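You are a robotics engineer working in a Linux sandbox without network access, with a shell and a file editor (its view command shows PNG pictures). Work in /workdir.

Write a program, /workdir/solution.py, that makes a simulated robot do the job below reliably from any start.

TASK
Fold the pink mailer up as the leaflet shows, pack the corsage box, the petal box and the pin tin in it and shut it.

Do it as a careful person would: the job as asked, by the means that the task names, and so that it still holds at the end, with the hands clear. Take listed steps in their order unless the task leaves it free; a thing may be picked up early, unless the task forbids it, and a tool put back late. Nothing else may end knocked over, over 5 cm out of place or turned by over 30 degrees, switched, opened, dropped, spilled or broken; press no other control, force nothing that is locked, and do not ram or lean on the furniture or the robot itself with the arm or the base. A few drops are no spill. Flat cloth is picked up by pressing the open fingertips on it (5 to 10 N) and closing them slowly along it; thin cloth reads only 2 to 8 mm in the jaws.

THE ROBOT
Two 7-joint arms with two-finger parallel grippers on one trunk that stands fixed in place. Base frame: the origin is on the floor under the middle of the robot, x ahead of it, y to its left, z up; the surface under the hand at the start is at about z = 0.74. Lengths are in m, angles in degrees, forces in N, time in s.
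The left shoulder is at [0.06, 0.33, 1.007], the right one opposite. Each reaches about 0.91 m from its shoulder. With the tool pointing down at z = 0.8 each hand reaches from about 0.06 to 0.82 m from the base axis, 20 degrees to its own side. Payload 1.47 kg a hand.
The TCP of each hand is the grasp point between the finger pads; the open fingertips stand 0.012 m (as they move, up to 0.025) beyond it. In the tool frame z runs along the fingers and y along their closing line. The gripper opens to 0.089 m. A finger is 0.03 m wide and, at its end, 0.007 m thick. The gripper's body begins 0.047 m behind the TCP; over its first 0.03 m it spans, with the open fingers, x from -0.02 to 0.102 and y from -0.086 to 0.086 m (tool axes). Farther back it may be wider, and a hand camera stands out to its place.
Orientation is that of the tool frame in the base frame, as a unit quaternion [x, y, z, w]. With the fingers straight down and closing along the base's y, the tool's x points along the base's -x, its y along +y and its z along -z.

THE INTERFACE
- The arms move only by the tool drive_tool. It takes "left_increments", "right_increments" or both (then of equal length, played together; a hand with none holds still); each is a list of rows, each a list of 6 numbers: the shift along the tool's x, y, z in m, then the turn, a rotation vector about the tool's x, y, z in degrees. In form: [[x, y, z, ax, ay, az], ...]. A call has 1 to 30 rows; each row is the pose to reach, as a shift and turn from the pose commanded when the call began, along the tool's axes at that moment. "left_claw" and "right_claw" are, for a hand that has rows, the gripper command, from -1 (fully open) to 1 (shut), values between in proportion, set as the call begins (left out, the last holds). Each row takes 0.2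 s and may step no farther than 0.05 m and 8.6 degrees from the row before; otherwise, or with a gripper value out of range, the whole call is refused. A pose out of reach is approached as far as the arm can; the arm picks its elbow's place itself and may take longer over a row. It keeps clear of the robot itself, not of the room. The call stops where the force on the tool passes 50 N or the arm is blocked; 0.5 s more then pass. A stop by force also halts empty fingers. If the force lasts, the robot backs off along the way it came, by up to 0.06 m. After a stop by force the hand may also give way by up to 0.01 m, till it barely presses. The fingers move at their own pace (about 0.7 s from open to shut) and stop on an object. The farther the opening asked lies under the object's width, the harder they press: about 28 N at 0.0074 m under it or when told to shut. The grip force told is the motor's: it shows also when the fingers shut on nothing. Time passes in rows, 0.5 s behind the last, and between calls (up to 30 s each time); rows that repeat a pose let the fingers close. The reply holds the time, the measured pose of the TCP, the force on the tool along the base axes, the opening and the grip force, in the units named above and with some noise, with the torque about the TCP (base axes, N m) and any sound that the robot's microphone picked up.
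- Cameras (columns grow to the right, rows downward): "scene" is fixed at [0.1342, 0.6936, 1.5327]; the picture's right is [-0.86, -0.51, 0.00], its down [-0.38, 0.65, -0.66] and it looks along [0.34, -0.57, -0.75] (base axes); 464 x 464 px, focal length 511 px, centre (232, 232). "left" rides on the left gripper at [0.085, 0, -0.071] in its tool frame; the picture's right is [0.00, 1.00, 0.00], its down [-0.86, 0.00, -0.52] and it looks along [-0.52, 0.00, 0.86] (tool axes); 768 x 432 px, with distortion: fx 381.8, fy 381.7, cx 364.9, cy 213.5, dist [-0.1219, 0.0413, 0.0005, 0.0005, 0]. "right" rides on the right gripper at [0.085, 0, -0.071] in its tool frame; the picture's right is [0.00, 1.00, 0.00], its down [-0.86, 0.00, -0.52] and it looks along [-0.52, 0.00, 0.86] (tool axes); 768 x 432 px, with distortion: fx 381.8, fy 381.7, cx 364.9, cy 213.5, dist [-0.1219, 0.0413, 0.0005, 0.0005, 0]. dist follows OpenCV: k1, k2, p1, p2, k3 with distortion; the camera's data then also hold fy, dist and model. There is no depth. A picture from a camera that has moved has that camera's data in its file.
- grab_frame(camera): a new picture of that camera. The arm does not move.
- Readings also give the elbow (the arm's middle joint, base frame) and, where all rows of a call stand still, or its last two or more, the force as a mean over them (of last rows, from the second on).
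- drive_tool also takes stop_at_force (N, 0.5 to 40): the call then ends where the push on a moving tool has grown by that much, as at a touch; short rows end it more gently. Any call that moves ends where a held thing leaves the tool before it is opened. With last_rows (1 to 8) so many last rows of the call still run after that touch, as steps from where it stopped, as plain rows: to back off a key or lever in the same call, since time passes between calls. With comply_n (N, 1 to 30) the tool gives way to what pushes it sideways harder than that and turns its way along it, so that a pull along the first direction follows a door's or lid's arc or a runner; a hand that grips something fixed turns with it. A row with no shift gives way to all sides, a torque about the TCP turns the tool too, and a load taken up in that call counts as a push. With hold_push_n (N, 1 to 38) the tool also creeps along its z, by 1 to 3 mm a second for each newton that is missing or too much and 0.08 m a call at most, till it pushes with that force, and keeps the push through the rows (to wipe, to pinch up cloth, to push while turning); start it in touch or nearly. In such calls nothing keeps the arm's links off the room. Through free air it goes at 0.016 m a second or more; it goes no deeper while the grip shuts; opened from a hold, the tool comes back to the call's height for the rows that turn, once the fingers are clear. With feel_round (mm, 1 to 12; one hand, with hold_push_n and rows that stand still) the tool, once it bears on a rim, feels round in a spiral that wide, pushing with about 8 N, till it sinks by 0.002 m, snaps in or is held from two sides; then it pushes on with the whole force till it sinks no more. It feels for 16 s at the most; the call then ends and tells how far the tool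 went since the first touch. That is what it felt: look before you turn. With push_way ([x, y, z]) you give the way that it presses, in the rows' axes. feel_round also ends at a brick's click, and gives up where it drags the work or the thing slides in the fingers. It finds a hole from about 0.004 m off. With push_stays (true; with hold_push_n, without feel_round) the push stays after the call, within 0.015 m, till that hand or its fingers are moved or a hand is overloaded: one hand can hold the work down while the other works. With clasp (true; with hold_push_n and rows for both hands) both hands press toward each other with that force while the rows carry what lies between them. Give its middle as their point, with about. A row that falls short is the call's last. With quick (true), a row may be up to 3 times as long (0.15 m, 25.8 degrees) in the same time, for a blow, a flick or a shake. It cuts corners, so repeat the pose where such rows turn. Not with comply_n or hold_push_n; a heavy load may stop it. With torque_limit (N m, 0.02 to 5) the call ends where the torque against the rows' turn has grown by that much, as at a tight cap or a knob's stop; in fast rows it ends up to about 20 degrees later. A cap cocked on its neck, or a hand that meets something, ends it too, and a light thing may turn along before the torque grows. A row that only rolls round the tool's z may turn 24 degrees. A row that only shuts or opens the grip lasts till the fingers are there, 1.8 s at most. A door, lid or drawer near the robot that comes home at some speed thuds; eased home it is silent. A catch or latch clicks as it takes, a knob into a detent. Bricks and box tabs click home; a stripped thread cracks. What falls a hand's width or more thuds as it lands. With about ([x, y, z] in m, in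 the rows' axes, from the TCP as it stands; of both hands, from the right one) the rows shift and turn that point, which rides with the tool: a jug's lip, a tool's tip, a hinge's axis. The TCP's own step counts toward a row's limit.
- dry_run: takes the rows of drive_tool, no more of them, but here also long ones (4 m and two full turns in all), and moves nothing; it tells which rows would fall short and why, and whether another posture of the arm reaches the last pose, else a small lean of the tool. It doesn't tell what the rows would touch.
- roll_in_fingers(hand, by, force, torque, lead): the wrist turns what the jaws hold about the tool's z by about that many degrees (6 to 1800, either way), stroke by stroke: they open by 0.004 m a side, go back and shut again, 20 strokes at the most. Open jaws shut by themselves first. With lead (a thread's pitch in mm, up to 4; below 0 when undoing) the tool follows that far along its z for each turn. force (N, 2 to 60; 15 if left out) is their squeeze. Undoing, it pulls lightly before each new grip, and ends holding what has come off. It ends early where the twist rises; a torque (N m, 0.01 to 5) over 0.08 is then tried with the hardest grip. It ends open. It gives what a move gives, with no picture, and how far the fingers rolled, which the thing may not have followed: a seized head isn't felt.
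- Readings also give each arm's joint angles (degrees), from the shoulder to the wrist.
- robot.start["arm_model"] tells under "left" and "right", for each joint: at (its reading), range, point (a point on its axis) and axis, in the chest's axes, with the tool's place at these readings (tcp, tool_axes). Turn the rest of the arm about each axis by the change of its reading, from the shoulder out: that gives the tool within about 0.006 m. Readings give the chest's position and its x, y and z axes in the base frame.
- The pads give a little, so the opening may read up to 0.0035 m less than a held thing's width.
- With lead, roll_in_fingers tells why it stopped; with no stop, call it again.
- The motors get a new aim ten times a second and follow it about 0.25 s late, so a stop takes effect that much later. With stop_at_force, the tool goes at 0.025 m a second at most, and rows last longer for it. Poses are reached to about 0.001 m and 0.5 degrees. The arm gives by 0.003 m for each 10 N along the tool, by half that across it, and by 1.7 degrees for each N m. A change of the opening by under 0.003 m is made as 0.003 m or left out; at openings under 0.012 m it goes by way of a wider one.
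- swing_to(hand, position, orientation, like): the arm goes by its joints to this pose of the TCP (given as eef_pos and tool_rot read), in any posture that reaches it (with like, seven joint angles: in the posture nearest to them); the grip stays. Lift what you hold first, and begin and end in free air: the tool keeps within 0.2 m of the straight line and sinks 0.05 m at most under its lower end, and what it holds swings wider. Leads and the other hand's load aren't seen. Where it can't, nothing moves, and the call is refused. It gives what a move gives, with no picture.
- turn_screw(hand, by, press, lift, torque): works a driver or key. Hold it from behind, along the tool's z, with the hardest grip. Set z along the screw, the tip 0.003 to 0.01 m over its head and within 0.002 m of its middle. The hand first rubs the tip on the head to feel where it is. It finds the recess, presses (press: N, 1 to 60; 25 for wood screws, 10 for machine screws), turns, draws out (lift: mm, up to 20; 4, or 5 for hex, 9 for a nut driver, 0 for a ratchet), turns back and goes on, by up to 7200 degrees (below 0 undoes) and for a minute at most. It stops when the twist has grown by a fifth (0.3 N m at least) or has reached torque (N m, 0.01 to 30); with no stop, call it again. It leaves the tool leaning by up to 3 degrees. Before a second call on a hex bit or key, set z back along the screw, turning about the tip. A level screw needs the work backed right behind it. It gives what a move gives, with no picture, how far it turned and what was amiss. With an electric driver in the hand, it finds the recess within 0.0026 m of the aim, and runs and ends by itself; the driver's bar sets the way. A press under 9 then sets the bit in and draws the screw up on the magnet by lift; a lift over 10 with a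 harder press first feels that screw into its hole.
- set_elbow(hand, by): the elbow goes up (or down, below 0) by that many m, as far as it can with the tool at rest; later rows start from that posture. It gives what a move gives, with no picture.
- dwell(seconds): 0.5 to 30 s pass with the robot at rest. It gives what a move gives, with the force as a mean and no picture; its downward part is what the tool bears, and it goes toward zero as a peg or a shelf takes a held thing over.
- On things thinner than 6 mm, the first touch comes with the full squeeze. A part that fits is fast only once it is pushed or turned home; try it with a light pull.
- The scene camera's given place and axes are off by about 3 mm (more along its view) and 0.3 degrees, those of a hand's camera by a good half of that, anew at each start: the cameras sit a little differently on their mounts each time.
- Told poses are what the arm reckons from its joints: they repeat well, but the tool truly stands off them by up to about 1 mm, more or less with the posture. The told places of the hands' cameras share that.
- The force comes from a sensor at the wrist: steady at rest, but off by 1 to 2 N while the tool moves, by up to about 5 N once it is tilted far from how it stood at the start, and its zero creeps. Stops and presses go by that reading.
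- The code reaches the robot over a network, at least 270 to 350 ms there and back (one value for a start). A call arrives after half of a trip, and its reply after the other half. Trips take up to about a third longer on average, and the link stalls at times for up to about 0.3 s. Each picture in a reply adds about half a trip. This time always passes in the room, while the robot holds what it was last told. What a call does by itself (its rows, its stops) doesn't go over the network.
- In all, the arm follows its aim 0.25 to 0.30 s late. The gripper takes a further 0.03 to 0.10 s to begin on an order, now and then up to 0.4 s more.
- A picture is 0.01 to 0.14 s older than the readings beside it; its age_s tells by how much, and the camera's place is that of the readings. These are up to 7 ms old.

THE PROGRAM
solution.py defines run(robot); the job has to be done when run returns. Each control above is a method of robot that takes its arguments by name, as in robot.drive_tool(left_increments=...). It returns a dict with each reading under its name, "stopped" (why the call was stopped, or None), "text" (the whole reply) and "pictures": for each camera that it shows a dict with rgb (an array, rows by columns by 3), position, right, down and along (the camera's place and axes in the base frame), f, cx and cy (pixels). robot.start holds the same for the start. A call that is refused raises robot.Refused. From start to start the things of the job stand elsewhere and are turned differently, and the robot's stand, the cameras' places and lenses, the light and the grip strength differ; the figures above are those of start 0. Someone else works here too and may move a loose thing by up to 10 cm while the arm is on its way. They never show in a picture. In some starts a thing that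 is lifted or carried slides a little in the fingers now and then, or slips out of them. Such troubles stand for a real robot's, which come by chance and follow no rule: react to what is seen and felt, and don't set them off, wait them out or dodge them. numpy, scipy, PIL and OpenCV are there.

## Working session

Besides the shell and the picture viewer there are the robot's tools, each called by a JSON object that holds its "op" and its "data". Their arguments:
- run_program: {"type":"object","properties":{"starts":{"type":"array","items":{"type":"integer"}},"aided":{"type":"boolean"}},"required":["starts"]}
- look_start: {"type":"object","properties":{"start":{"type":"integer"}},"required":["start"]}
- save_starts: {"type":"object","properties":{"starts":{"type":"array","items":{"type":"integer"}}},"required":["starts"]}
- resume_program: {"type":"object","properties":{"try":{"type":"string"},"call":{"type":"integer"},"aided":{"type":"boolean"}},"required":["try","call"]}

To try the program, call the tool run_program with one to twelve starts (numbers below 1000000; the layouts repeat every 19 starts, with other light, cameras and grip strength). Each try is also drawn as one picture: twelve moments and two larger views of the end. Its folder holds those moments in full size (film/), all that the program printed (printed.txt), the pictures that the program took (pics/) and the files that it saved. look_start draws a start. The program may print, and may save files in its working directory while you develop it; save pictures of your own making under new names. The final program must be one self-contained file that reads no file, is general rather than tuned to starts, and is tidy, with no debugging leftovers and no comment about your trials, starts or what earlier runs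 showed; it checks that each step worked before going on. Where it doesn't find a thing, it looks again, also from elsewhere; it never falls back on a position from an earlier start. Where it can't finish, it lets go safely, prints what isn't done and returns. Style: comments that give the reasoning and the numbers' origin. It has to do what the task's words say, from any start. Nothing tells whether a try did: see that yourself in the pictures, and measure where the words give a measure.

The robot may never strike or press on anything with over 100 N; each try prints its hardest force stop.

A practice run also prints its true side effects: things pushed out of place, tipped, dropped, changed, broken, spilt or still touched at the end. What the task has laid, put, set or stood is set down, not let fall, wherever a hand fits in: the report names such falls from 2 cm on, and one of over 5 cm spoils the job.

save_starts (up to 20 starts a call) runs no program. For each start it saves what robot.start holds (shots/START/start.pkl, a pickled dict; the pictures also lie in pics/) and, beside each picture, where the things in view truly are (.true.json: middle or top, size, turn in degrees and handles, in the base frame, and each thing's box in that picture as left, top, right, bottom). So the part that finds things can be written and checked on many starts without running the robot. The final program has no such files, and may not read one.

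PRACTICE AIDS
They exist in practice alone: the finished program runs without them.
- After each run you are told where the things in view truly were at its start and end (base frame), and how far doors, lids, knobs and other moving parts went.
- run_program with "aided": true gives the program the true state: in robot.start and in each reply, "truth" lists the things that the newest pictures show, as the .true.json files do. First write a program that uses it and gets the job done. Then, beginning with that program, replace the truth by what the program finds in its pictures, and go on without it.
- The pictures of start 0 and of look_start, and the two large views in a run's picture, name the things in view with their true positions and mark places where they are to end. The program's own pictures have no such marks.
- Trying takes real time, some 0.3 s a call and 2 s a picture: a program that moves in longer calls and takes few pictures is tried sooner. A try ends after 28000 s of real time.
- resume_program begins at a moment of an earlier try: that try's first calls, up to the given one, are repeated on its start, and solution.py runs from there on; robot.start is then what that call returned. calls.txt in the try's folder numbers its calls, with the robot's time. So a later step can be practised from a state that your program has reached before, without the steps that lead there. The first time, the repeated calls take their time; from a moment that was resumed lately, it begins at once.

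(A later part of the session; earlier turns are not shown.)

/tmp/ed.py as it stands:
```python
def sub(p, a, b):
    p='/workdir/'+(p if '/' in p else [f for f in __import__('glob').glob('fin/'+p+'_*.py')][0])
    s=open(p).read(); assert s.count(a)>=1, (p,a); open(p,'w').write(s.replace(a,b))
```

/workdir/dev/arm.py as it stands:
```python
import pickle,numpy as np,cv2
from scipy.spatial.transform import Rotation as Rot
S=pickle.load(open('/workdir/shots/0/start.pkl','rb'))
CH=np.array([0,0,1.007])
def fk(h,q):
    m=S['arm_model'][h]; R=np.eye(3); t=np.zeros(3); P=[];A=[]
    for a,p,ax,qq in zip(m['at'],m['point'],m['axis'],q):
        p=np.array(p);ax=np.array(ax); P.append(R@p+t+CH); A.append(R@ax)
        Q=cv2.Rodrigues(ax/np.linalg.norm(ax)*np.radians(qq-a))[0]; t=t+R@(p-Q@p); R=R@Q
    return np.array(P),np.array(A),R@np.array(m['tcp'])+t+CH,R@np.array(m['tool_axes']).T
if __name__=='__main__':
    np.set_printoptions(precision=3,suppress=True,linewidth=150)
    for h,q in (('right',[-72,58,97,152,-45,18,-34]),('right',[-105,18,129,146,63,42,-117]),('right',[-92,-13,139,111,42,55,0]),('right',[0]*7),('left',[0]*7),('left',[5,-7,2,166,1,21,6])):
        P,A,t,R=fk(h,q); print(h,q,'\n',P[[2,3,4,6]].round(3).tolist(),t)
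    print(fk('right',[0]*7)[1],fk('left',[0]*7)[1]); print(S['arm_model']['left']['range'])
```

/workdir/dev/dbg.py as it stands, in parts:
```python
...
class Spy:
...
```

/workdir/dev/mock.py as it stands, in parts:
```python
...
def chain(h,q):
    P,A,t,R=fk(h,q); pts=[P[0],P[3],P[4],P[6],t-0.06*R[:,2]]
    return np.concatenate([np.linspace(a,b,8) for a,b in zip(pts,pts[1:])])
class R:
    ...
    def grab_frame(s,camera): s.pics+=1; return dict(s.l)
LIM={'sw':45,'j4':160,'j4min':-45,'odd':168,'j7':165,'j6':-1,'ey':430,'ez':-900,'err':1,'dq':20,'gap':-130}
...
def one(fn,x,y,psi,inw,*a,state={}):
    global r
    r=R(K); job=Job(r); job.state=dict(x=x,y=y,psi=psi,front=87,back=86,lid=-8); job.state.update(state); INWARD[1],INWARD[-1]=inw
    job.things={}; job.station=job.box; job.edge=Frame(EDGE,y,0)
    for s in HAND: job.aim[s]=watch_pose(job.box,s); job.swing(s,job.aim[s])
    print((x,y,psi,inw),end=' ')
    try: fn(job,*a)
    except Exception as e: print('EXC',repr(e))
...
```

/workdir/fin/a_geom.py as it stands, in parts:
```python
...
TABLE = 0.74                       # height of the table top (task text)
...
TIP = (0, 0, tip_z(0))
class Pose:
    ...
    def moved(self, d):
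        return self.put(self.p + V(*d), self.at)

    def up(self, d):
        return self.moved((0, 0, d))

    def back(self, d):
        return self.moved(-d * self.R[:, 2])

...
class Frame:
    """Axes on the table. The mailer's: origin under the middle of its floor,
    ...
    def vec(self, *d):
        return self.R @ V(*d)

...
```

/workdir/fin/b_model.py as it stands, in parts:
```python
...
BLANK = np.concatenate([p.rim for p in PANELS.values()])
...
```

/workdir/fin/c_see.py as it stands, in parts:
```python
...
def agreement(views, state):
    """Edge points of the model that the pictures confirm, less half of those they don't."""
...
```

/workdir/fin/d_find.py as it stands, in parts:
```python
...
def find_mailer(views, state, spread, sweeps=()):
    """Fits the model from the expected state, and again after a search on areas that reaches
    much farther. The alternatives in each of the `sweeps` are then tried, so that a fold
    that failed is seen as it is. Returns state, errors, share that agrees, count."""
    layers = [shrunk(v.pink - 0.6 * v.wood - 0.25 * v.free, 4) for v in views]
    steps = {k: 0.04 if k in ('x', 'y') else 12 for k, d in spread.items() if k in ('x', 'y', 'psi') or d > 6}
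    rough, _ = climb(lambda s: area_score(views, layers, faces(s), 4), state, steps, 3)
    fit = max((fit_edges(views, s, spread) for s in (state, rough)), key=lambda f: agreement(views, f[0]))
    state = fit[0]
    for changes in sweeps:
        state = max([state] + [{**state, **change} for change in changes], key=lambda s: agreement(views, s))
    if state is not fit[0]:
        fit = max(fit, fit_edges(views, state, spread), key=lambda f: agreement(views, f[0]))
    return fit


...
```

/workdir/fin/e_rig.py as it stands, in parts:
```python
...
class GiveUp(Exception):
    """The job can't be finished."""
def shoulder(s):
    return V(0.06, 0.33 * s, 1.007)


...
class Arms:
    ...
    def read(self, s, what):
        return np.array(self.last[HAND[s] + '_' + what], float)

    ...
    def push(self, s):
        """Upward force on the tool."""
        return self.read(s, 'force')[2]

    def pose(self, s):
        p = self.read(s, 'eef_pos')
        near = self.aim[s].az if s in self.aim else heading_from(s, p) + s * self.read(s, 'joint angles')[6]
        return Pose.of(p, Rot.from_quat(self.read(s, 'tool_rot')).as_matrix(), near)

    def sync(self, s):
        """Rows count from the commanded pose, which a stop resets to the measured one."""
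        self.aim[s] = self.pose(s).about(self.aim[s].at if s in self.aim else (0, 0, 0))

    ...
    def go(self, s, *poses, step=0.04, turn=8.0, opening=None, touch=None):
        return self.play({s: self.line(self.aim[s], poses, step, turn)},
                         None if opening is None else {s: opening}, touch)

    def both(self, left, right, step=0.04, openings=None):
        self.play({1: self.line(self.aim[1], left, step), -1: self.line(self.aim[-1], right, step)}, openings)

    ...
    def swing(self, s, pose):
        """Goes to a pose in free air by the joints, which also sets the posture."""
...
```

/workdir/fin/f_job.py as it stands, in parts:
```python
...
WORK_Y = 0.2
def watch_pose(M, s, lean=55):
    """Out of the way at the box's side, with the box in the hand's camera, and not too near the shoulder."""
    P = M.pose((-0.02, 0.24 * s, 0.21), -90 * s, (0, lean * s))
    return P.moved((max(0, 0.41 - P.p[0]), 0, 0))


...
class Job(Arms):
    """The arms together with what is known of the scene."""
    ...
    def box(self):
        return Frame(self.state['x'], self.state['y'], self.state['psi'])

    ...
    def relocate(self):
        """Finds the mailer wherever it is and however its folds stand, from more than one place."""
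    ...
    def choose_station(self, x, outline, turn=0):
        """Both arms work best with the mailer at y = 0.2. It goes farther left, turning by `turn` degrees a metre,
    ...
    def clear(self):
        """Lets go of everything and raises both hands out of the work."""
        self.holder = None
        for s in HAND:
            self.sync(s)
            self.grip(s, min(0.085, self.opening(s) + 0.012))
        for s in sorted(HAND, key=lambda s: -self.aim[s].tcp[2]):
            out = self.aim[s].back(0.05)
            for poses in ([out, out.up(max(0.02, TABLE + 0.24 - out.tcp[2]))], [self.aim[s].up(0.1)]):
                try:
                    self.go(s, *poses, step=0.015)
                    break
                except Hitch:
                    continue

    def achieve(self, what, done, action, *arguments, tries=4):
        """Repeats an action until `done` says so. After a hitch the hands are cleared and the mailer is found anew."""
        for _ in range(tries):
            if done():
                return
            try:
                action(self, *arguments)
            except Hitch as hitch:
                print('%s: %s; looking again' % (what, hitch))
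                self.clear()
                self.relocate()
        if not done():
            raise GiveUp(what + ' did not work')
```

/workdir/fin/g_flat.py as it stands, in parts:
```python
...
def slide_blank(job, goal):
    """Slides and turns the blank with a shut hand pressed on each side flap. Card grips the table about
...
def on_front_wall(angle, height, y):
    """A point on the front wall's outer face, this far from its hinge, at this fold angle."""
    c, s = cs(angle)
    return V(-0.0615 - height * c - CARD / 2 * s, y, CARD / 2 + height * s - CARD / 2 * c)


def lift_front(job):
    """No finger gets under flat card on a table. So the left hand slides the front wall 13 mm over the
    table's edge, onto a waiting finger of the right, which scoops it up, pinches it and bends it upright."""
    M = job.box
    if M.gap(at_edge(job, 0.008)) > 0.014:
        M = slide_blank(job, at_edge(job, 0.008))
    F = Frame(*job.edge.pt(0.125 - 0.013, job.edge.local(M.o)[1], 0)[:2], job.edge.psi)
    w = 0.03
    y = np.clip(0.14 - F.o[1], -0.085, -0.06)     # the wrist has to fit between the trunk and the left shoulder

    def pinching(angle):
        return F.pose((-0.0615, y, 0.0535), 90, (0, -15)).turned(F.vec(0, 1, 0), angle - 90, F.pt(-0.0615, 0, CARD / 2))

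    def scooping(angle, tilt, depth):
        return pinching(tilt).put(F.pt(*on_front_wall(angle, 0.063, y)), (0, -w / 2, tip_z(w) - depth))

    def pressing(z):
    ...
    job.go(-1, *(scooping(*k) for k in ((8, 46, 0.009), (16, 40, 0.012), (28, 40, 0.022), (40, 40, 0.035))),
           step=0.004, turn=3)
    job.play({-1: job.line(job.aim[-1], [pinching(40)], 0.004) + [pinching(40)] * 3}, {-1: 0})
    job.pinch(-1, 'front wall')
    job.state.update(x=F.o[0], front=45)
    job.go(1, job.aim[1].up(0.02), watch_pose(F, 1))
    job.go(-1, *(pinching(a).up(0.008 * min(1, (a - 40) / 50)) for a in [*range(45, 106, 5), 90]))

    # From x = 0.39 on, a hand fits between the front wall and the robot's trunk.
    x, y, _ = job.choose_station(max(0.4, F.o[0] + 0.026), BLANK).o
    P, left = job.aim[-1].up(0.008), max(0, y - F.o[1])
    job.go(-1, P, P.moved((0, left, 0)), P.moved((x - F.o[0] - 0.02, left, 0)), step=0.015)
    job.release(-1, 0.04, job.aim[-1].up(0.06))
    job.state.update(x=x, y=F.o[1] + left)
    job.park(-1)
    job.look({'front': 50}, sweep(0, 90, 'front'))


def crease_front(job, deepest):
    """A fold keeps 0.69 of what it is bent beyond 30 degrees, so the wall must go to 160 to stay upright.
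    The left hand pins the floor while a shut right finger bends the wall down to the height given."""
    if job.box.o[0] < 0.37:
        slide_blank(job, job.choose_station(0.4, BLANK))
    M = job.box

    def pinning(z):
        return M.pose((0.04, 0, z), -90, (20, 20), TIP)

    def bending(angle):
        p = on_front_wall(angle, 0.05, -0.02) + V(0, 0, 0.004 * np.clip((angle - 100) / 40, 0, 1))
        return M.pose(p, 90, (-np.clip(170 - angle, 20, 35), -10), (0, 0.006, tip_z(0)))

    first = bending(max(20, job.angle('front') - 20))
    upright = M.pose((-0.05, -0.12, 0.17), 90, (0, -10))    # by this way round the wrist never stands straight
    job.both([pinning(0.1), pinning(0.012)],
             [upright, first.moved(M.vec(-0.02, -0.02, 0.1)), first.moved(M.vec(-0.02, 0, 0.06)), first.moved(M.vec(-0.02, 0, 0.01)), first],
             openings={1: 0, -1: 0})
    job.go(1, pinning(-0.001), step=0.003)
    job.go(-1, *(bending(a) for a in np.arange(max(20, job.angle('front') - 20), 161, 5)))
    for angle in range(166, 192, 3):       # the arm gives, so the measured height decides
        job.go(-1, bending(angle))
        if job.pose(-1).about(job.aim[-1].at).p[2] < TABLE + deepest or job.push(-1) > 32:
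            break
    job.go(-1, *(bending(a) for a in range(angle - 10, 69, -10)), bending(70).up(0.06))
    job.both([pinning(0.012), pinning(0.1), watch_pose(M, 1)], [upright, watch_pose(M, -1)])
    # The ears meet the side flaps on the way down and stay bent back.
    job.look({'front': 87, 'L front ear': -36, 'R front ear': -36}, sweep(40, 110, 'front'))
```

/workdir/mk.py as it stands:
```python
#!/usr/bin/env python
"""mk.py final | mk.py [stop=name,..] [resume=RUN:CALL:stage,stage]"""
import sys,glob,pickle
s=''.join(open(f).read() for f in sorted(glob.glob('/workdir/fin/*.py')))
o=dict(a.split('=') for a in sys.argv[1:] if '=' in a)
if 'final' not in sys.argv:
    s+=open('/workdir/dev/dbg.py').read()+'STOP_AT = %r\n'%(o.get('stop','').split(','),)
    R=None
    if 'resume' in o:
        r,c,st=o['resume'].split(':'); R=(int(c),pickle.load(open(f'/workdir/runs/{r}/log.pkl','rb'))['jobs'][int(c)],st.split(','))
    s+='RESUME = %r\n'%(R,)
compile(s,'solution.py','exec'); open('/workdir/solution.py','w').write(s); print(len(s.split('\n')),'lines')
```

View /tmp/a.png

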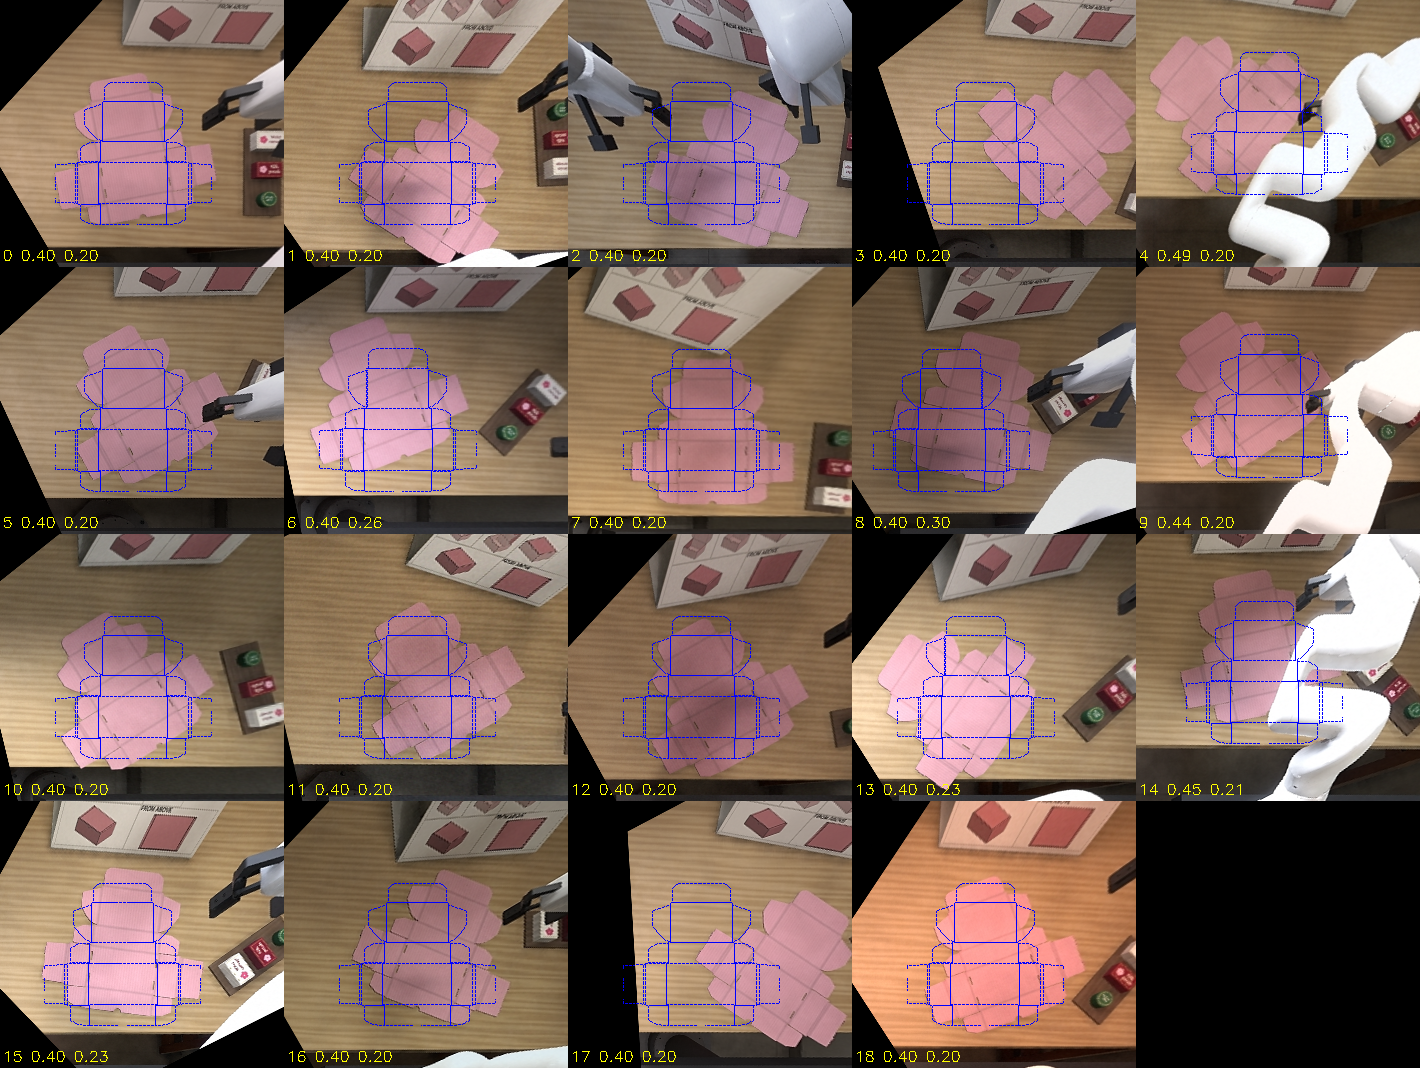

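```bash
cd /workdir; cat > /tmp/e1.py <<'EOF'
exec(open('/tmp/ed.py').read())
sub('g', """    M = job.box

    def pinning(z):
        return M.pose((0.04, 0, z), -90, (20, 20), TIP)
""", """    M = job.box
    y = np.clip(WORK_Y - M.o[1], -0.04, 0)      # keeps the right wrist off the left shoulder

    def pinning(z):
        return M.pose((0.04, y, z), -90, (20, 20), TIP)
""")
sub('g', "on_front_wall(angle, 0.05, -0.02)", "on_front_wall(angle, 0.05, y - 0.02)")
sub('g', """    upright = M.pose((-0.05, -0.12, 0.17), 90, (0, -10))    # by this way round the wrist never stands straight
    job.both([pinning(0.1), pinning(0.012)],
             [upright, first.moved(M.vec(-0.02, -0.02, 0.1)), first.moved(M.vec(-0.02, 0, 0.06)), first.moved(M.vec(-0.02, 0, 0.01)), first],
             openings={1: 0, -1: 0})
""", """    above = M.pose((-0.12, y - 0.06, 0.17), 90, (-20, -10))
    job.swing(-1, above)
    job.both([pinning(0.1), pinning(0.012)], [first.moved(M.vec(-0.02, 0, z)) for z in (0.05, 0.01)] + [first],
             openings={1: 0, -1: 0})
""")
sub('g', """    job.both([pinning(0.012), pinning(0.1), watch_pose(M, 1)], [upright, watch_pose(M, -1)])
""", """    job.both([pinning(0.012), pinning(0.1), watch_pose(M, 1)], [above])
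    job.swing(-1, watch_pose(M, -1))
""")
EOF
python /tmp/e1.py; cat > /tmp/s5.py <<'EOF'
import sys; sys.argv=['m','8','-lib']
exec(open('/workdir/dev/mock.py').read())
LIM['sw']=0.1; LIM['j6']=-90; LIM['gap']=-300; LIM['ey']=300; LIM['dq']=10
_n=R.note
def note(s,k,v,f=min):
    if k[0]!='l': _n(s,k,v,f)
R.note=note
for x,y in ((0.39,0.2),(0.49,0.2),(0.42,0.26),(0.44,0.31)):
  for ri in (-20,0,40,60,80):
      one(crease_front,x,y,0,(0,ri),0.0215,state={'front':45})
EOF
python /tmp/s5.py
```

```text
(0.39, 0.2, 0, (0, -20)) crease_fron0.    8  67 r.sw=31 r.j6=36 r.ey=437 r.dq=20 gap=133
(0.39, 0.2, 0, (0, 0)) crease_fron0.    8  67 r.sw=4 r.j6=21 r.ey=347 r.dq=16 gap=133
(0.39, 0.2, 0, (0, 40)) crease_fron0.    8  67 r.sw=53 r.j6=16 gap=133
(0.39, 0.2, 0, (0, 60)) crease_fron0.    8  67 r.sw=70 r.j6=31 gap=133
(0.39, 0.2, 0, (0, 80)) crease_fron0.    8  67 r.sw=90 r.j6=49 gap=133
(0.49, 0.2, 0, (0, -20)) crease_fron0.    8  67 r.sw=31 r.j6=39 r.ey=419 r.dq=17 gap=133
(0.49, 0.2, 0, (0, 0)) crease_fron0.    8  67 r.sw=7 r.j6=18 r.ey=328 r.dq=16 gap=133
(0.49, 0.2, 0, (0, 40)) crease_fron0.    8  67 r.sw=51 r.j6=15 gap=133
(0.49, 0.2, 0, (0, 60)) crease_fron0.    8  67 r.sw=69 r.j6=31 gap=133
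(0.49, 0.2, 0, (0, 80)) crease_fron0.    8  67 r.sw=89 r.j6=48 gap=133
(0.42, 0.26, 0, (0, -20)) crease_fron0.    8  69 r.sw=31 r.j6=28 r.ey=423 r.dq=16 gap=133
(0.42, 0.26, 0, (0, 0)) crease_fron0.    8  69 r.sw=6 r.j6=23 r.ey=342 r.dq=15 gap=133
(0.42, 0.26, 0, (0, 40)) crease_fron0.    8  69 r.sw=53 r.j6=18 gap=133
(0.42, 0.26, 0, (0, 60)) crease_fron0.    8  69 r.sw=70 r.j6=32 gap=133
(0.42, 0.26, 0, (0, 80)) crease_fron0.    8  69 r.sw=90 r.j6=49 gap=133
(0.44, 0.31, 0, (0, -20)) crease_fron0.    8  69 r.sw=28 r.j6=25 r.ey=399 r.dq=13 gap=133
(0.44, 0.31, 0, (0, 0)) crease_fron0.    8  69 r.sw=7 r.j6=26 r.ey=324 r.dq=12 gap=133
(0.44, 0.31, 0, (0, 40)) crease_fron0.    8  69 r.sw=53 r.j6=23 gap=133
(0.44, 0.31, 0, (0, 60)) crease_fron0.    8  69 r.sw=71 r.j6=35 gap=133
(0.44, 0.31, 0, (0, 80)) crease_fron0.    8  69 r.sw=90 r.j6=49 gap=133
```

```bash
cd /workdir; cat > /tmp/s5.py <<'EOF'
import sys; sys.argv=['m','8','-lib']
exec(open('/workdir/dev/mock.py').read())
LIM['sw']=200; LIM['j6']=-90; LIM['gap']=-30; LIM['ey']=400; LIM['dq']=20; LIM['up']=-400; LIM['pole']=-400; LIM['fore']=-400
_n=R.note
def note(s,k,v,f=min):
    if k=='gap':
        a,b=chain('left',s.q['left']),chain('right',s.q['right']); pole=np.linspace((0.06,0.33,0.7),(0.06,0.33,1.007),8)
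        for nm,A,B in (('up',a[:8],b[:24]),('pole',pole,b),('fore',a[8:24],b[:24])): _n(s,nm,1000*np.linalg.norm(A[:,None]-B,axis=2).min(),min)
    elif k[0]!='l': _n(s,k,v,f)
R.note=note
for x,y in ((0.39,0.2),(0.405,0.235),(0.42,0.26),(0.44,0.31)):
  for ri in (0,40,60):
      one(crease_front,x,y,0,(0,ri),0.0215,state={'front':45})
EOF
python /tmp/s5.py
```

```text
(0.39, 0.2, 0, (0, 0)) crease_fron0.    8  67 r.j6=21 up=212 pole=204 fore=202
(0.39, 0.2, 0, (0, 40)) crease_fron0.    8  67 r.j6=16 up=212 pole=204 fore=202
(0.39, 0.2, 0, (0, 60)) crease_fron0.    8  67 r.j6=31 up=212 pole=204 fore=202
(0.405, 0.235, 0, (0, 0)) crease_fron0.    8  69 r.j6=21 up=219 pole=211 fore=202
(0.405, 0.235, 0, (0, 40)) crease_fron0.    8  69 r.j6=16 up=219 pole=211 fore=202
(0.405, 0.235, 0, (0, 60)) crease_fron0.    8  69 r.j6=31 up=218 pole=211 fore=202
(0.42, 0.26, 0, (0, 0)) crease_fron0.    8  69 r.j6=23 up=212 pole=204 fore=202
(0.42, 0.26, 0, (0, 40)) crease_fron0.    8  69 r.j6=18 up=211 pole=204 fore=202
(0.42, 0.26, 0, (0, 60)) crease_fron0.    8  69 r.j6=32 up=208 pole=202 fore=202
(0.44, 0.31, 0, (0, 0)) crease_fron0.    8  69 r.j6=26 up=193 pole=184 fore=201
(0.44, 0.31, 0, (0, 40)) crease_fron0.    8  69 r.j6=23 up=184 pole=180 fore=201
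(0.44, 0.31, 0, (0, 60)) crease_fron0.    8  69 r.j6=35 up=177 pole=173 fore=201
```

```bash
cd /workdir; cat > /tmp/e1.py <<'EOF'
exec(open('/tmp/ed.py').read())
sub('g', """    # From x = 0.39 on, a hand fits between the front wall and the robot's trunk.
    x, y, _ = job.choose_station(max(0.4, F.o[0] + 0.026), BLANK).o
""", """    x, y, _ = crease_station(job).o
""")
sub('g', """def lift_front(job):""", """def crease_station(job):
    \"\"\"Wholly on the table, and just so far out that a hand fits between the front wall and the
    robot: from x = 0.39 on, and more where the blank has to lie before the left shoulder.\"\"\"
    x = 0.39 + 0.45 * (job.choose_station(0.39, BLANK).o[1] - WORK_Y)
    return job.choose_station(max(x, job.edge.o[0] + 0.138), BLANK)


def lift_front(job):""")
sub('g', """    if job.box.o[0] < 0.37:
        slide_blank(job, job.choose_station(0.4, BLANK))
""", """    if job.box.o[0] < crease_station(job).o[0] - 0.02:
        slide_blank(job, job.station)
""")
sub('f', """            for poses in ([out, out.up(max(0.02, TABLE + 0.24 - out.tcp[2]))], [self.aim[s].up(0.1)]):
                try:
                    self.go(s, *poses, step=0.015)
                    break
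                except Hitch:
                    continue
""", """            # Along the fingers if that is free, else straight up, else away from the other arm.
            for out in (self.aim[s].back(0.05), self.aim[s].up(0.05), self.aim[s].moved((0.03, 0.04 * s, 0.03))):
                try:
                    self.go(s, out, out.up(max(0.02, TABLE + 0.24 - out.tcp[2])), step=0.015)
                    break
                except Hitch:
                    continue
""")
sub('f', """            out = self.aim[s].back(0.05)
""", "")
sub('f', """        for _ in range(tries):
            if done():
                return
            try:
                action(self, *arguments)
            except Hitch as hitch:
                print('%s: %s; looking again' % (what, hitch))
                self.clear()
                self.relocate()
        if not done():
            raise GiveUp(what + ' did not work')
""", """        lost = False
        for left in range(tries, -1, -1):
            try:
                if lost:
                    self.clear()
                    self.relocate()
                lost = False
                if done():
                    return
                if left:
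                    action(self, *arguments)
            except Hitch as hitch:
                print('%s: %s; looking again' % (what, hitch))
                lost = True
        raise GiveUp(what + ' did not work')
""")
sub('d', """        state = max([state] + [{**state, **change} for change in changes], key=lambda s: agreement(views, s))
""", """        best = max(({**state, **change} for change in changes), key=lambda s: agreement(views, s))
        if agreement(views, best) > agreement(views, state) + 2:      # two points may agree by chance
            state = best
""")
EOF
python /tmp/e1.py; python dev/mock.py 8 | head -6; python mk.py stop=pack; ls runs/052_start13/pics | tail -12
```

```text
survey           3  10 r.sw=49
calibrate        8  76 l.j4=177 r.sw=49
lift_front      14 126 r.odd=168 r.dq=24
crease_fron0.    9  66 r.sw=53
fold_back0.     27 130 l.sw=146 l.j4min=20 l.ez=874 l.err=6 l.dq=26 r.sw=57
fold_ears1      17 106 l.sw=45 l.j4=169 l.j7=170 l.j6=-1
1857 lines
381_right.json
381_right.png
382_scene.json
382_scene.png
384_right.json
384_right.png
385_scene.json
385_scene.png
387_right.json
387_right.png
388_scene.json
388_scene.png
```

{"op": "run_program", "data": {"starts": [8,7], "aided": true}}

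```text
start 8: the program ran to its end; ended at 487 s after 248 calls; force stops 0; side effects: none; picture: runs/056_start8/film.png
truly, at the start (base frame, m): pink mailer middle [0.438, 0.255, 0.741], turned -103.0 degrees; corsage box middle [0.511, 0.004, 0.756], turned 34.0 degrees; pink mailer inside top [0.442, 0.254, 0.743], turned -103.0 degrees; petal box middle [0.559, -0.066, 0.755], turned 34.0 degrees; pin tin middle [0.607, -0.136, 0.754], turned 34.0 degrees; order board middle [0.559, -0.066, 0.743], turned 34.0 degrees; pink mailer front wall middle [0.347, 0.276, 0.741], turned to 0.0 degrees (shut 90.0, open 0.0); pink mailer left outer wall middle [0.468, 0.387, 0.741], turned to 0.0 degrees (shut 90.0, open 0.0); pink mailer left front ear middle [0.377, 0.4, 0.741], turned to -0.0 degrees (shut 90.0, open 0.0); pink mailer right inner wall middle [0.392, 0.056, 0.741], turned to 0.0 degrees (shut 90.0, open 0.0); pink mailer left wall top middle [0.476, 0.421, 0.741], turned to 0.0 degrees (shut 90.0, open 0.0); pink mailer back wall middle [0.529, 0.234, 0.741], turned to -0.0 degrees (shut 90.0, open 0.0); pink mailer right wall top middle [0.4, 0.089, 0.741], turned to 0.0 degrees (shut 90.0, open 0.0); pink mailer left back ear middle [0.556, 0.359, 0.741], turned to 0.0 degrees (shut 90.0, open 0.0); pink mailer right back ear middle [0.499, 0.11, 0.741], turned to 0.0 degrees (shut 90.0, open 0.0); pink mailer left inner wall middle [0.483, 0.454, 0.741], turned to 0.0 degrees (shut 90.0, open 0.0)
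truly, at the end (base frame, m): pink mailer middle [0.442, 0.223, 0.741], turned -90.0 degrees; corsage box middle [0.511, 0.004, 0.756], turned 34.0 degrees; pink mailer inside top [0.446, 0.223, 0.743], turned -90.0 degrees; pink mailer right lid wing middle [0.512, 0.108, 0.865], turned to 0.0 degrees (shut 90.0, open 0.0); pink mailer tuck flap middle [0.521, 0.223, 0.951], turned to 0.0 degrees (shut 90.0, open 0.0); pink mailer left lid wing middle [0.508, 0.338, 0.865], turned to 6.8 degrees (shut 90.0, open 0.0); pink mailer left wall top middle [0.442, 0.323, 0.805], turned to 80.8 degrees (shut 90.0, open 0.0); pink mailer lid middle [0.511, 0.223, 0.864], turned to -5.5 degrees (shut 90.0, open 0.0); pink mailer left front ear middle [0.408, 0.323, 0.772], turned to 89.5 degrees (shut 90.0, open 0.0); pink mailer right wall top middle [0.443, 0.123, 0.805], turned to 85.3 degrees (shut 90.0, open 0.0); pink mailer left inner wall middle [0.442, 0.319, 0.775], turned to 98.5 degrees (shut 90.0, open 0.0); pink mailer left outer wall middle [0.442, 0.326, 0.773], turned to 89.6 degrees (shut 90.0, open 0.0); pink mailer front wall middle [0.381, 0.223, 0.773], turned to 89.6 degrees (shut 90.0, open 0.0); pink mailer left back ear middle [0.476, 0.323, 0.772], turned to 89.5 degrees (shut 90.0, open 0.0); pink mailer right outer wall middle [0.443, 0.119, 0.773], turned to 89.6 degrees (shut 90.0, open 0.0); pink mailer right inner wall middle [0.443, 0.127, 0.774], turned to 94.0 degrees (shut 90.0, open 0.0)
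truly, parts that move: pink mailer front wall turns from 90 (shut) to 0 (open) degrees: 0 at the start, 0 to 160.5 on the way, 89.6 at the end; pink mailer left outer wall turns from 90 (shut) to 0 (open) degrees: 0 at the start, 0 to 90.4 on the way, 89.6 at the end; pink mailer left front ear turns from 90 (shut) to 0 (open) degrees: -0 at the start, -75.6 to 163.4 on the way, 89.5 at the end; pink mailer right inner wall turns from 90 (shut) to 0 (open) degrees: 0 at the start, 0 to 108.7 on the way, 94 at the end; pink mailer left wall top turns from 90 (shut) to 0 (open) degrees: 0 at the start, 0 to 99 on the way, 80.8 at the end; pink mailer back wall turns from 90 (shut) to 0 (open) degrees: -0 at the start, -0.1 to 163 on the way, 89.3 at the end; pink mailer right wall top turns from 90 (shut) to 0 (open) degrees: 0 at the start, 0 to 98.8 on the way, 85.3 at the end; pink mailer left back ear turns from 90 (shut) to 0 (open) degrees: 0 at the start, -78.8 to 162.7 on the way, 89.5 at the end
== survey #0 t=0
fit #8 q=0.75 n=286 err -3.9 -1.4 0.0
== calibrate #8 t=12
fit #11 q=0.78 n=283 err -3.6 -1.1 -0.0
fit #18 q=0.76 n=254 err -3.9 -0.8 -0.5
fit #24 q=0.77 n=277 err -3.1 -1.1 0.1
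  mounts [-1.2 -2.  -0.8  0.   0.2 -0.4] [ 0.3 -0.4  1.3  0.   0.2 -0.1] edge [0.2114 0.2   ] 0.1 err [-0.0, -0.0015, 0.4344]
== lift_front #32 t=51
fit #48 q=0.84 n=537 err -2.1 -1.9 0.7 front 49/48
== crease_front(np.float64(0.0215),) #48 t=94
fit #63 q=0.92 n=594 err -0.8 -2.8 0.4 front 92/91
== fold_back(np.float64(0.073),) #63 t=127
fit #67 q=0.82 n=461 err -1.4 -1.7 0.3
fit #96 q=0.80 n=273 err 0.2 -1.5 -0.2 back 87/86 lid -9/-7
fit #99 q=0.83 n=320 err 0.6 -1.2 -0.2
== fold_ears(1,) #106 t=203
fit #109 q=0.80 n=339 err -0.4 -0.8 0.5 lid -10/-7
fit #129 q=0.74 n=149 err 2.7 -0.4 1.2 lid -10/-6 LFE 82/85 LBE 83/85
fit #134 q=0.83 n=316 err -0.5 -2.3 -0.2
== fold_ears(-1,) #141 t=267
fit #145 q=0.81 n=308 err -1.7 -1.5 0.4
fit #162 q=0.94 n=165 err 1.2 -2.7 -0.3 RFE 82/88 RBE 82/80
== raise_side(-1,) #162 t=306
fit #172 q=0.83 n=167 err 0.7 -1.9 -0.0 RFE 82/88 RBE 82/90 RO 45/90
== raise_side(1,) #172 t=329
fit #178 q=0.65 n=199 err -0.1 -1.1 0.6 RFE 82/88
fit #190 q=0.81 n=165 err 2.4 -1.0 1.1 LBE 85/90 LO 44/90 RFE 82/87
== square_back(1,) #190 t=362
fit #197 q=0.83 n=166 err 3.1 -0.7 1.8 LO 44/90 RFE 82/87 RO 45/40
== roll_side(1,) #197 t=376
  #206 roll_side: heard: click, click
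fit #215 q=0.82 n=139 err 3.1 -2.1 1.7 LT 90/81 LI 90/99 RFE 82/87 RO 45/40
== roll_side(-1,) #215 t=418
fit #220 q=0.69 n=209 err 1.5 -0.8 -0.1 lid -8/-5 LT 90/81 LI 90/99
  #235 roll_side: heard: click, click
fit #240 q=0.89 n=147 err 2.0 -0.4 -0.5 LT 90/81 LI 90/98 RT 90/85 RI 90/94
== pack('corsage box',) #244 t=480
Stopped: stop for the test. Not done: packing, shutting the mailer.

start 7: the program ran to its end; ended at 458 s after 232 calls; force stops 0; side effects: none; picture: runs/056_start7/film.png
truly, at the start (base frame, m): pink mailer middle [0.369, 0.181, 0.741], turned -90.0 degrees; corsage box middle [0.267, -0.149, 0.756], turned 84.0 degrees; pink mailer inside top [0.373, 0.181, 0.743], turned -90.0 degrees; petal box middle [0.351, -0.158, 0.755], turned 84.0 degrees; pin tin middle [0.436, -0.167, 0.754], turned 84.0 degrees; order board middle [0.351, -0.158, 0.743], turned 84.0 degrees; pink mailer back wall middle [0.463, 0.181, 0.741], turned to -0.0 degrees (shut 90.0, open 0.0); pink mailer right inner wall middle [0.369, -0.023, 0.741], turned to 0.0 degrees (shut 90.0, open 0.0); pink mailer right wall top middle [0.369, 0.011, 0.741], turned to 0.0 degrees (shut 90.0, open 0.0); pink mailer right back ear middle [0.461, 0.053, 0.741], turned to 0.0 degrees (shut 90.0, open 0.0); pink mailer lid middle [0.554, 0.18, 0.741], turned to -0.0 degrees (shut 90.0, open 0.0); pink mailer right outer wall middle [0.369, 0.046, 0.741], turned to 0.0 degrees (shut 90.0, open 0.0); pink mailer left back ear middle [0.462, 0.308, 0.741], turned to 0.0 degrees (shut 90.0, open 0.0); pink mailer front wall middle [0.277, 0.181, 0.741], turned to 0.0 degrees (shut 90.0, open 0.0); pink mailer right lid wing middle [0.555, 0.065, 0.741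], turned to 0.0 degrees (shut 90.0, open 0.0); pink mailer left outer wall middle [0.37, 0.316, 0.741], turned to 0.0 degrees (shut 90.0, open 0.0)
truly, at the end (base frame, m): pink mailer middle [0.44, 0.199, 0.741], turned -90.0 degrees; corsage box middle [0.267, -0.149, 0.756], turned 84.0 degrees; pink mailer inside top [0.444, 0.199, 0.743], turned -90.0 degrees; petal box middle [0.351, -0.158, 0.755], turned 84.0 degrees; pin tin middle [0.436, -0.167, 0.754], turned 84.0 degrees; pink mailer tuck flap middle [0.524, 0.198, 0.951], turned to 0.0 degrees (shut 90.0, open 0.0); pink mailer left lid wing middle [0.509, 0.313, 0.865], turned to 6.6 degrees (shut 90.0, open 0.0); pink mailer left wall top middle [0.44, 0.299, 0.805], turned to 83.3 degrees (shut 90.0, open 0.0); pink mailer lid middle [0.511, 0.198, 0.864], turned to -7.8 degrees (shut 90.0, open 0.0); pink mailer left front ear middle [0.406, 0.299, 0.772], turned to 89.5 degrees (shut 90.0, open 0.0); pink mailer left inner wall middle [0.44, 0.295, 0.774], turned to 96.0 degrees (shut 90.0, open 0.0); pink mailer right lid wing middle [0.51, 0.083, 0.865], turned to 0.6 degrees (shut 90.0, open 0.0); pink mailer left outer wall middle [0.44, 0.302, 0.773], turned to 89.6 degrees (shut 90.0, open 0.0); pink mailer front wall middle [0.378, 0.199, 0.773], turned to 90.0 degrees (shut 90.0, open 0.0); pink mailer left back ear middle [0.475, 0.298, 0.772], turned to 89.5 degrees (shut 90.0, open 0.0); pink mailer back wall middle [0.502, 0.198, 0.773], turned to 89.3 degrees (shut 90.0, open 0.0)
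truly, parts that move: pink mailer back wall turns from 90 (shut) to 0 (open) degrees: -0 at the start, -0.2 to 162.9 on the way, 89.3 at the end; pink mailer right inner wall turns from 90 (shut) to 0 (open) degrees: 0 at the start, 0 to 109.4 on the way, 92.9 at the end; pink mailer right wall top turns from 90 (shut) to 0 (open) degrees: 0 at the start, 0 to 99.1 on the way, 86.5 at the end; pink mailer right back ear turns from 90 (shut) to 0 (open) degrees: 0 at the start, -40.1 to 157.9 on the way, 89.5 at the end; pink mailer lid turns from 90 (shut) to 0 (open) degrees: -0 at the start, -78 to 19.9 on the way, -7.8 at the end; pink mailer right outer wall turns from 90 (shut) to 0 (open) degrees: 0 at the start, -0.4 to 90.4 on the way, 89.6 at the end; pink mailer left back ear turns from 90 (shut) to 0 (open) degrees: 0 at the start, -78.8 to 155.9 on the way, 89.5 at the end; pink mailer front wall turns from 90 (shut) to 0 (open) degrees: 0 at the start, 0 to 161 on the way, 90 at the end
== survey #0 t=0
fit #8 q=0.67 n=255 err 1.0 1.0 -0.6
== calibrate #8 t=12
fit #11 q=0.64 n=242 err 0.7 1.4 -0.7
fit #17 q=0.66 n=244 err -0.1 1.1 -0.8
  mounts [-0.4 -0.8 -0.5 -0.1 -0.1  0.3] [ 0.5 -1.6 -0.9  0.  -0.   0.3] edge [0.2113 0.2   ] -0.4 err [0.0002, 0.0011, -0.6339]
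== lift_front #25 t=34
fit #41 q=0.77 n=457 err -0.6 0.3 -0.4 front 47/48
== crease_front(np.float64(0.0215),) #41 t=75
fit #55 q=0.72 n=468 err -0.3 0.8 -0.5 front 93/92
== fold_back(np.float64(0.073),) #55 t=107
fit #59 q=0.66 n=393 err -1.5 -0.2 -0.1
fit #88 q=0.77 n=309 err 0.3 1.3 -0.5 back 84/86 lid -6/-8
fit #91 q=0.66 n=243 err 2.1 1.4 -0.2
== fold_ears(1,) #98 t=183
fit #101 q=0.71 n=259 err 1.0 1.6 -0.7
fit #121 q=0.88 n=171 err 2.2 2.0 0.2 LFE 84/86 LBE 83/81
== fold_ears(-1,) #121 t=228
fit #127 q=0.73 n=278 err 3.0 -0.2 -0.1
fit #144 q=0.74 n=134 err 0.4 -0.3 -0.4 RFE 83/86 RBE 82/82
== raise_side(-1,) #144 t=274
fit #154 q=0.77 n=157 err -1.0 -1.6 -0.5 RFE 83/86 RBE 83/90 RO 44/90
== raise_side(1,) #154 t=297
fit #160 q=0.79 n=238 err 0.7 0.7 -0.8 lid -12/-9 RFE 83/86
fit #172 q=0.93 n=177 err 2.7 2.7 -0.3 LBE 82/90 LO 44/90 RFE 83/86
== square_back(1,) #172 t=332
fit #179 q=0.84 n=159 err 1.8 1.7 -0.8 LO 42/90 RFE 83/86 RO 44/41
== roll_side(1,) #179 t=346
  #188 roll_side: heard: click, click
fit #197 q=0.84 n=142 err 2.4 1.5 -0.4 LT 90/83 LI 90/96 RFE 83/86 RO 44/41
== roll_side(-1,) #197 t=388
fit #203 q=0.70 n=216 err 3.0 1.1 -1.5 LT 90/83 LI 90/96
  #218 roll_side: heard: click, click
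fit #224 q=0.78 n=129 err 0.2 -0.5 -0.6 LT 90/83 LI 90/96 RT 90/86
== pack('corsage box',) #228 t=451
Stopped: stop for the test. Not done: packing, shutting the mailer.
```

```bash
cd /workdir; for r in 056_start8 056_start7 052_start13 051_start0; do echo $r; grep -A1 "roll_side" runs/$r/trace.txt | grep -v "^--" | sed -E 's/\| q .*//; s/(front|back|lid|[LR][FB]E|LW|RW)=-?[0-9]+ //g' | grep -B3 -A3 click | cut -c1-170; done | head -64
```

```text
056_start8
#204 t=397 roll_side:1373 | l [-26, 93, 50] F[1, -1, -3] w23.5 | r [-62, -58, 52] F[0, 0, 4] w2.9 | LO=89 LT=94 LI=68 RO=40 
#205 t=399 roll_side:1373 | l [-26, 100, 53] F[0, 2, -3] w9.6 | r [-62, -57, 52] F[1, -1, 4] w2.9 | LO=90 LT=71 LI=109 RO=40 
#206 t=401 roll_side:1377 | l [-25, 100, 47] F[-7, 0, 25] w9.6 | r [-62, -57, 51] F[2, 1, 2] w2.9 | LO=90 LT=80 LI=100 RO=40 
   >> heard: click, click
#207 t=405 roll_side:1380 | l [-25, 99, 118] F[1, 0, 0] w24.5 | r [-62, -57, 51] F[0, -1, 3] w2.9 | LO=90 LT=80 LI=99 RO=40 
#208 t=408 roll_side:1382 | l [-2, 98, 103] F[1, 0, 0] w0.0 | r [-62, -57, 51] F[-1, -2, 5] w2.9 | LO=90 LT=80 LI=99 RO=40 
#209 t=411 roll_side:1383 | l [-2, 98, 94] F[0, 0, 2] w0.0 | r [-61, -57, 51] F[0, 0, 0] w2.9 | LO=90 LT=81 LI=99 RO=40 
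--
#233 t=457 roll_side:1380 | l [-63, 56, 52] F[0, -1, 7] w2.9 | r [-28, -100, 118] F[1, 0, -1] w25.2 | LO=90 LT=81 LI=98 RO=90 RT=77 RI=102 
#234 t=459 roll_side:1382 | l [-63, 56, 52] F[1, 0, 4] w2.9 | r [-6, -100, 103] F[1, 0, -1] w0.0 | LO=90 LT=81 LI=98 RO=90 RT=78 RI=102 
#235 t=463 roll_side:1383 | l [-63, 56, 52] F[0, 0, -1] w2.9 | r [-5, -100, 95] F[0, 0, 0] w0.0 | LO=90 LT=81 LI=98 RO=90 RT=85 RI=94 
   >> heard: click, click
#236 t=464 roll_side:1384 | l [-63, 56, 52] F[0, 0, -1] w2.9 | r [-6, -102, 120] F[1, 0, -1] w0.0 | LO=90 LT=81 LI=98 RO=90 RT=85 RI=94 
#237 t=468 park:909 | l [-63, 56, 52] F[0, 0, -1] w2.9 | r [-22, -241, 211] F[0, 0, -1] w0.0 | LO=90 LT=81 LI=98 RO=90 RT=85 RI=94 
056_start7
#186 t=366 roll_side:1373 | l [-27, 94, 50] F[-2, -3, -1] w23.5 | r [-62, -55, 52] F[0, 2, 5] w2.9 | RO=41 LO=89 LT=95 LI=67 
#187 t=368 roll_side:1373 | l [-28, 101, 53] F[-3, -2, -2] w9.6 | r [-62, -55, 52] F[1, 4, 4] w2.9 | RO=41 LO=90 LT=70 LI=110 
#188 t=370 roll_side:1377 | l [-26, 101, 49] F[-14, 2, 30] w9.6 | r [-62, -55, 52] F[2, 4, 3] w2.9 | RO=41 LO=90 LT=81 LI=100 
   >> heard: click, click
#189 t=374 roll_side:1380 | l [-28, 100, 119] F[-2, 0, -1] w25.2 | r [-62, -55, 52] F[-1, 0, 5] w2.9 | RO=41 LO=90 LT=81 LI=98 
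#190 t=376 roll_side:1382 | l [-5, 101, 104] F[-2, 0, -1] w0.0 | r [-62, -54, 52] F[-1, 1, 5] w2.9 | RO=41 LO=90 LT=81 LI=98 
#191 t=379 roll_side:1383 | l [-3, 100, 95] F[-1, 0, 1] w0.0 | r [-62, -55, 52] F[0, 3, 1] w2.9 | RO=41 LO=90 LT=83 LI=96 
--
#216 t=430 roll_side:1380 | l [-62, 58, 51] F[1, 0, 7] w2.9 | r [-26, -100, 117] F[0, 1, 0] w25.2 | RO=90 RI=102 LO=90 RT=77 LT=83 LI=96 
#217 t=432 roll_side:1382 | l [-62, 57, 51] F[1, -2, 8] w2.9 | r [-3, -99, 102] F[0, 1, 0] w0.0 | RO=90 RI=102 LO=90 RT=77 LT=83 LI=96 
#218 t=436 roll_side:1383 | l [-62, 58, 51] F[1, -1, 2] w2.9 | r [-4, -97, 95] F[0, 1, 2] w0.0 | RO=90 RI=93 LO=90 RT=86 LT=83 LI=96 
   >> heard: click, click
#219 t=437 roll_side:1384 | l [-62, 58, 51] F[1, -1, 1] w2.9 | r [-3, -98, 120] F[0, 1, 0] w0.0 | RO=90 RI=93 LO=90 RT=86 LT=83 LI=96 
#220 t=440 park:909 | l [-62, 58, 51] F[0, 0, 1] w2.9 | r [-17, -228, 203] F[0, 3, -1] w0.0 | RO=90 RI=93 LO=90 RT=86 LT=83 LI=96 
052_start13
#252 t=509 roll_side:1354 | l [-5, 100, 104] F[0, 0, 0] w0.0 | r [-61, -57, 52] F[0, 0, 1] w2.8 | LO=90 LT=78 RO=41 LI=101 
   >> hardest press of base, trunk or arm so far: 49 N
#253 t=512 roll_side:1355 | l [-5, 99, 94] F[-1, 0, 2] w0.0 | r [-61, -57, 52] F[0, 1, 0] w2.8 | LO=90 LT=89 RO=41 LI=90 
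   >> heard: click, click
#254 t=513 roll_side:1356 | l [-4, 100, 121] F[0, 0, 0] w0.0 | r [-61, -57, 52] F[0, 0, 1] w2.8 | LO=90 LT=89 RO=41 LI=90 
   >> hardest press of base, trunk or arm so far: 49 N
#270 t=545 roll_side:1336 | l [-60, 56, 52] F[-2, -1, 8] w3.2 | r [-20, -269, 53] F[0, 1, 0] w46.1 | LO=90 LT=89 RO=40 LI=90 
--
#279 t=567 roll_side:1354 | l [-61, 55, 52] F[0, 0, 0] w2.8 | r [-6, -101, 104] F[0, 1, 0] w0.0 | LO=90 LT=89 RO=90 LI=90 RT=78 RI=101 
   >> hardest press of base, trunk or arm so far: 49 N
#280 t=572 roll_side:1355 | l [-61, 55, 52] F[0, -1, 1] w2.8 | r [-5, -100, 95] F[-2, 0, 3] w0.0 | LO=90 LT=89 RO=90 LI=90 RT=86 RI=93 
   >> heard: click, click
#281 t=573 roll_side:1356 | l [-61, 55, 52] F[-1, 0, 1] w2.8 | r [-5, -102, 121] F[0, 0, 0] w0.0 | LO=90 LT=89 RO=90 LI=90 RT=86 RI=93 
   >> hardest press of base, trunk or arm so far: 49 N
051_start0
#215 t=448 roll_side:1339 | l [-26, 100, 118] F[1, 0, 1] w25.3 | r [-61, -57, 51] F[0, 1, 0] w2.8 | LO=90 RO=41 LT=78 LI=101 
#216 t=450 roll_side:1341 | l [-4, 99, 104] F[1, 0, 1] w0.0 | r [-61, -57, 51] F[0, 1, 1] w2.8 | LO=90 RO=41 LT=79 LI=100 
#217 t=453 roll_side:1342 | l [-4, 99, 94] F[0, 0, 3] w0.0 | r [-61, -57, 51] F[0, 1, 0] w2.8 | LO=90 RO=41 LT=86 LI=93 
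   >> heard: click, click
#218 t=454 roll_side:1343 | l [-4, 100, 121] F[1, -1, 1] w0.0 | r [-61, -57, 51] F[0, 1, 0] w2.8 | LO=90 RO=41 LT=86 LI=93 
#219 t=458 park:892 | l [-21, 240, 210] F[0, 0, 2] w0.0 | r [-61, -57, 50] F[-1, 0, 2] w2.8 | LO=90 RO=41 LT=86 LI=93 
#235 t=485 roll_side:1321 | l [-62, 56, 52] F[0, 0, 8] w2.8 | r [-21, -284, 133] F[0, 1, 0] w46.0 | LO=90 RO=40 LT=86 LI=93 
--
#244 t=510 roll_side:1339 | l [-63, 56, 52] F[0, 0, 1] w2.8 | r [-28, -100, 118] F[0, 1, 0] w25.3 | LO=90 RO=90 LT=86 RT=78 LI=93 RI=101 
#245 t=512 roll_side:1341 | l [-63, 56, 52] F[0, 0, 2] w2.8 | r [-6, -99, 103] F[0, 0, 0] w0.0 | LO=90 RO=90 LT=86 RT=78 LI=93 RI=101 
#246 t=516 roll_side:1342 | l [-63, 56, 52] F[0, 0, 2] w2.8 | r [-5, -98, 95] F[0, 0, 2] w0.0 | LO=90 RO=90 LT=86 RT=84 LI=93 RI=95 
   >> heard: click, click
#247 t=517 roll_side:1343 | l [-63, 56, 52] F[0, 1, 1] w2.8 | r [-6, -100, 120] F[0, 1, 0] w0.0 | LO=90 RO=90 LT=86 RT=84 LI=93 RI=95 
#248 t=522 park:892 | l [-63, 56, 52] F[0, 0, 2] w2.8 | r [-21, -240, 208] F[0, 0, 0] w0.0 | LO=90 RO=90 LT=86 RT=84 LI=93 RI=95 
```

```bash
cd /workdir; cat mkx.sh; cat dev/x3.py | head -30; cat > dev/x4.py <<'EOF'
def run(robot):
    global SPY
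    SPY = Spy(robot); job = Job(SPY); SPY.grab_frame(camera='left'); SPY.grab_frame(camera='scene'); T = SPY.T
    M = Frame(T['x'], T['y'], T['psi']); s = 1
    job.aim[1].az = 0; job.sync(1)
    def on_top(x, z, y=0.0998): return M.pose((x, s * y, z), 0, (-28, 0), TIP)
    for x, y, F in ((0.008, 0.0998, 28), (0.008, 0.0998, 38), (0.008, 0.093, 28), (-0.025, 0.093, 38)):
        job.go(s, on_top(x, 0.082, y), step=0.01, opening=0)
        job.go(s, on_top(x, 0.05, y), step=0.0015, touch=F)
        SPY.grab_frame(camera='scene'); a = (round(T['L top'], 1), round(job.push(s)))
        job.go(s, on_top(x, 0.09, y)); SPY.grab_frame(camera='scene')
        print(x, y, F, a, {k: round(T[k], 1) for k in ('L outer', 'L top', 'L inner', 'back', 'front')})
EOF
./mkx.sh dev/x4.py
```

```text
#!/bin/bash
python mk.py >/dev/null; cat $1 >> solution.py; python -c "compile(open('solution.py').read(),'s','exec')"
def run(robot):
    global SPY
    SPY = Spy(robot); job = Job(SPY); s = 1
    P = job.aim[s]; SPY.grab_frame(camera='scene')
    print(job.read(s, 'finger_force'))
    for k in range(1, 8):
        try: t = job.go(s, P.up(-0.003 * k), step=0.0015)
        except Hitch as h: print(h)
        job.call('dwell', seconds=0.5)
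        print(k, job.pose(s).tcp[2] - P.tcp[2], job.read(s, 'force'), job.opening(s), SPY.T.get('L top'), SPY.T.get('L inner'), SPY.T.get('L outer'))
        if job.push(s) > 40: break
    job.release(s, 0.025, P.up(0.065))
    print(SPY.T.get('L top'), SPY.T.get('L inner'), SPY.T.get('L outer'))
```

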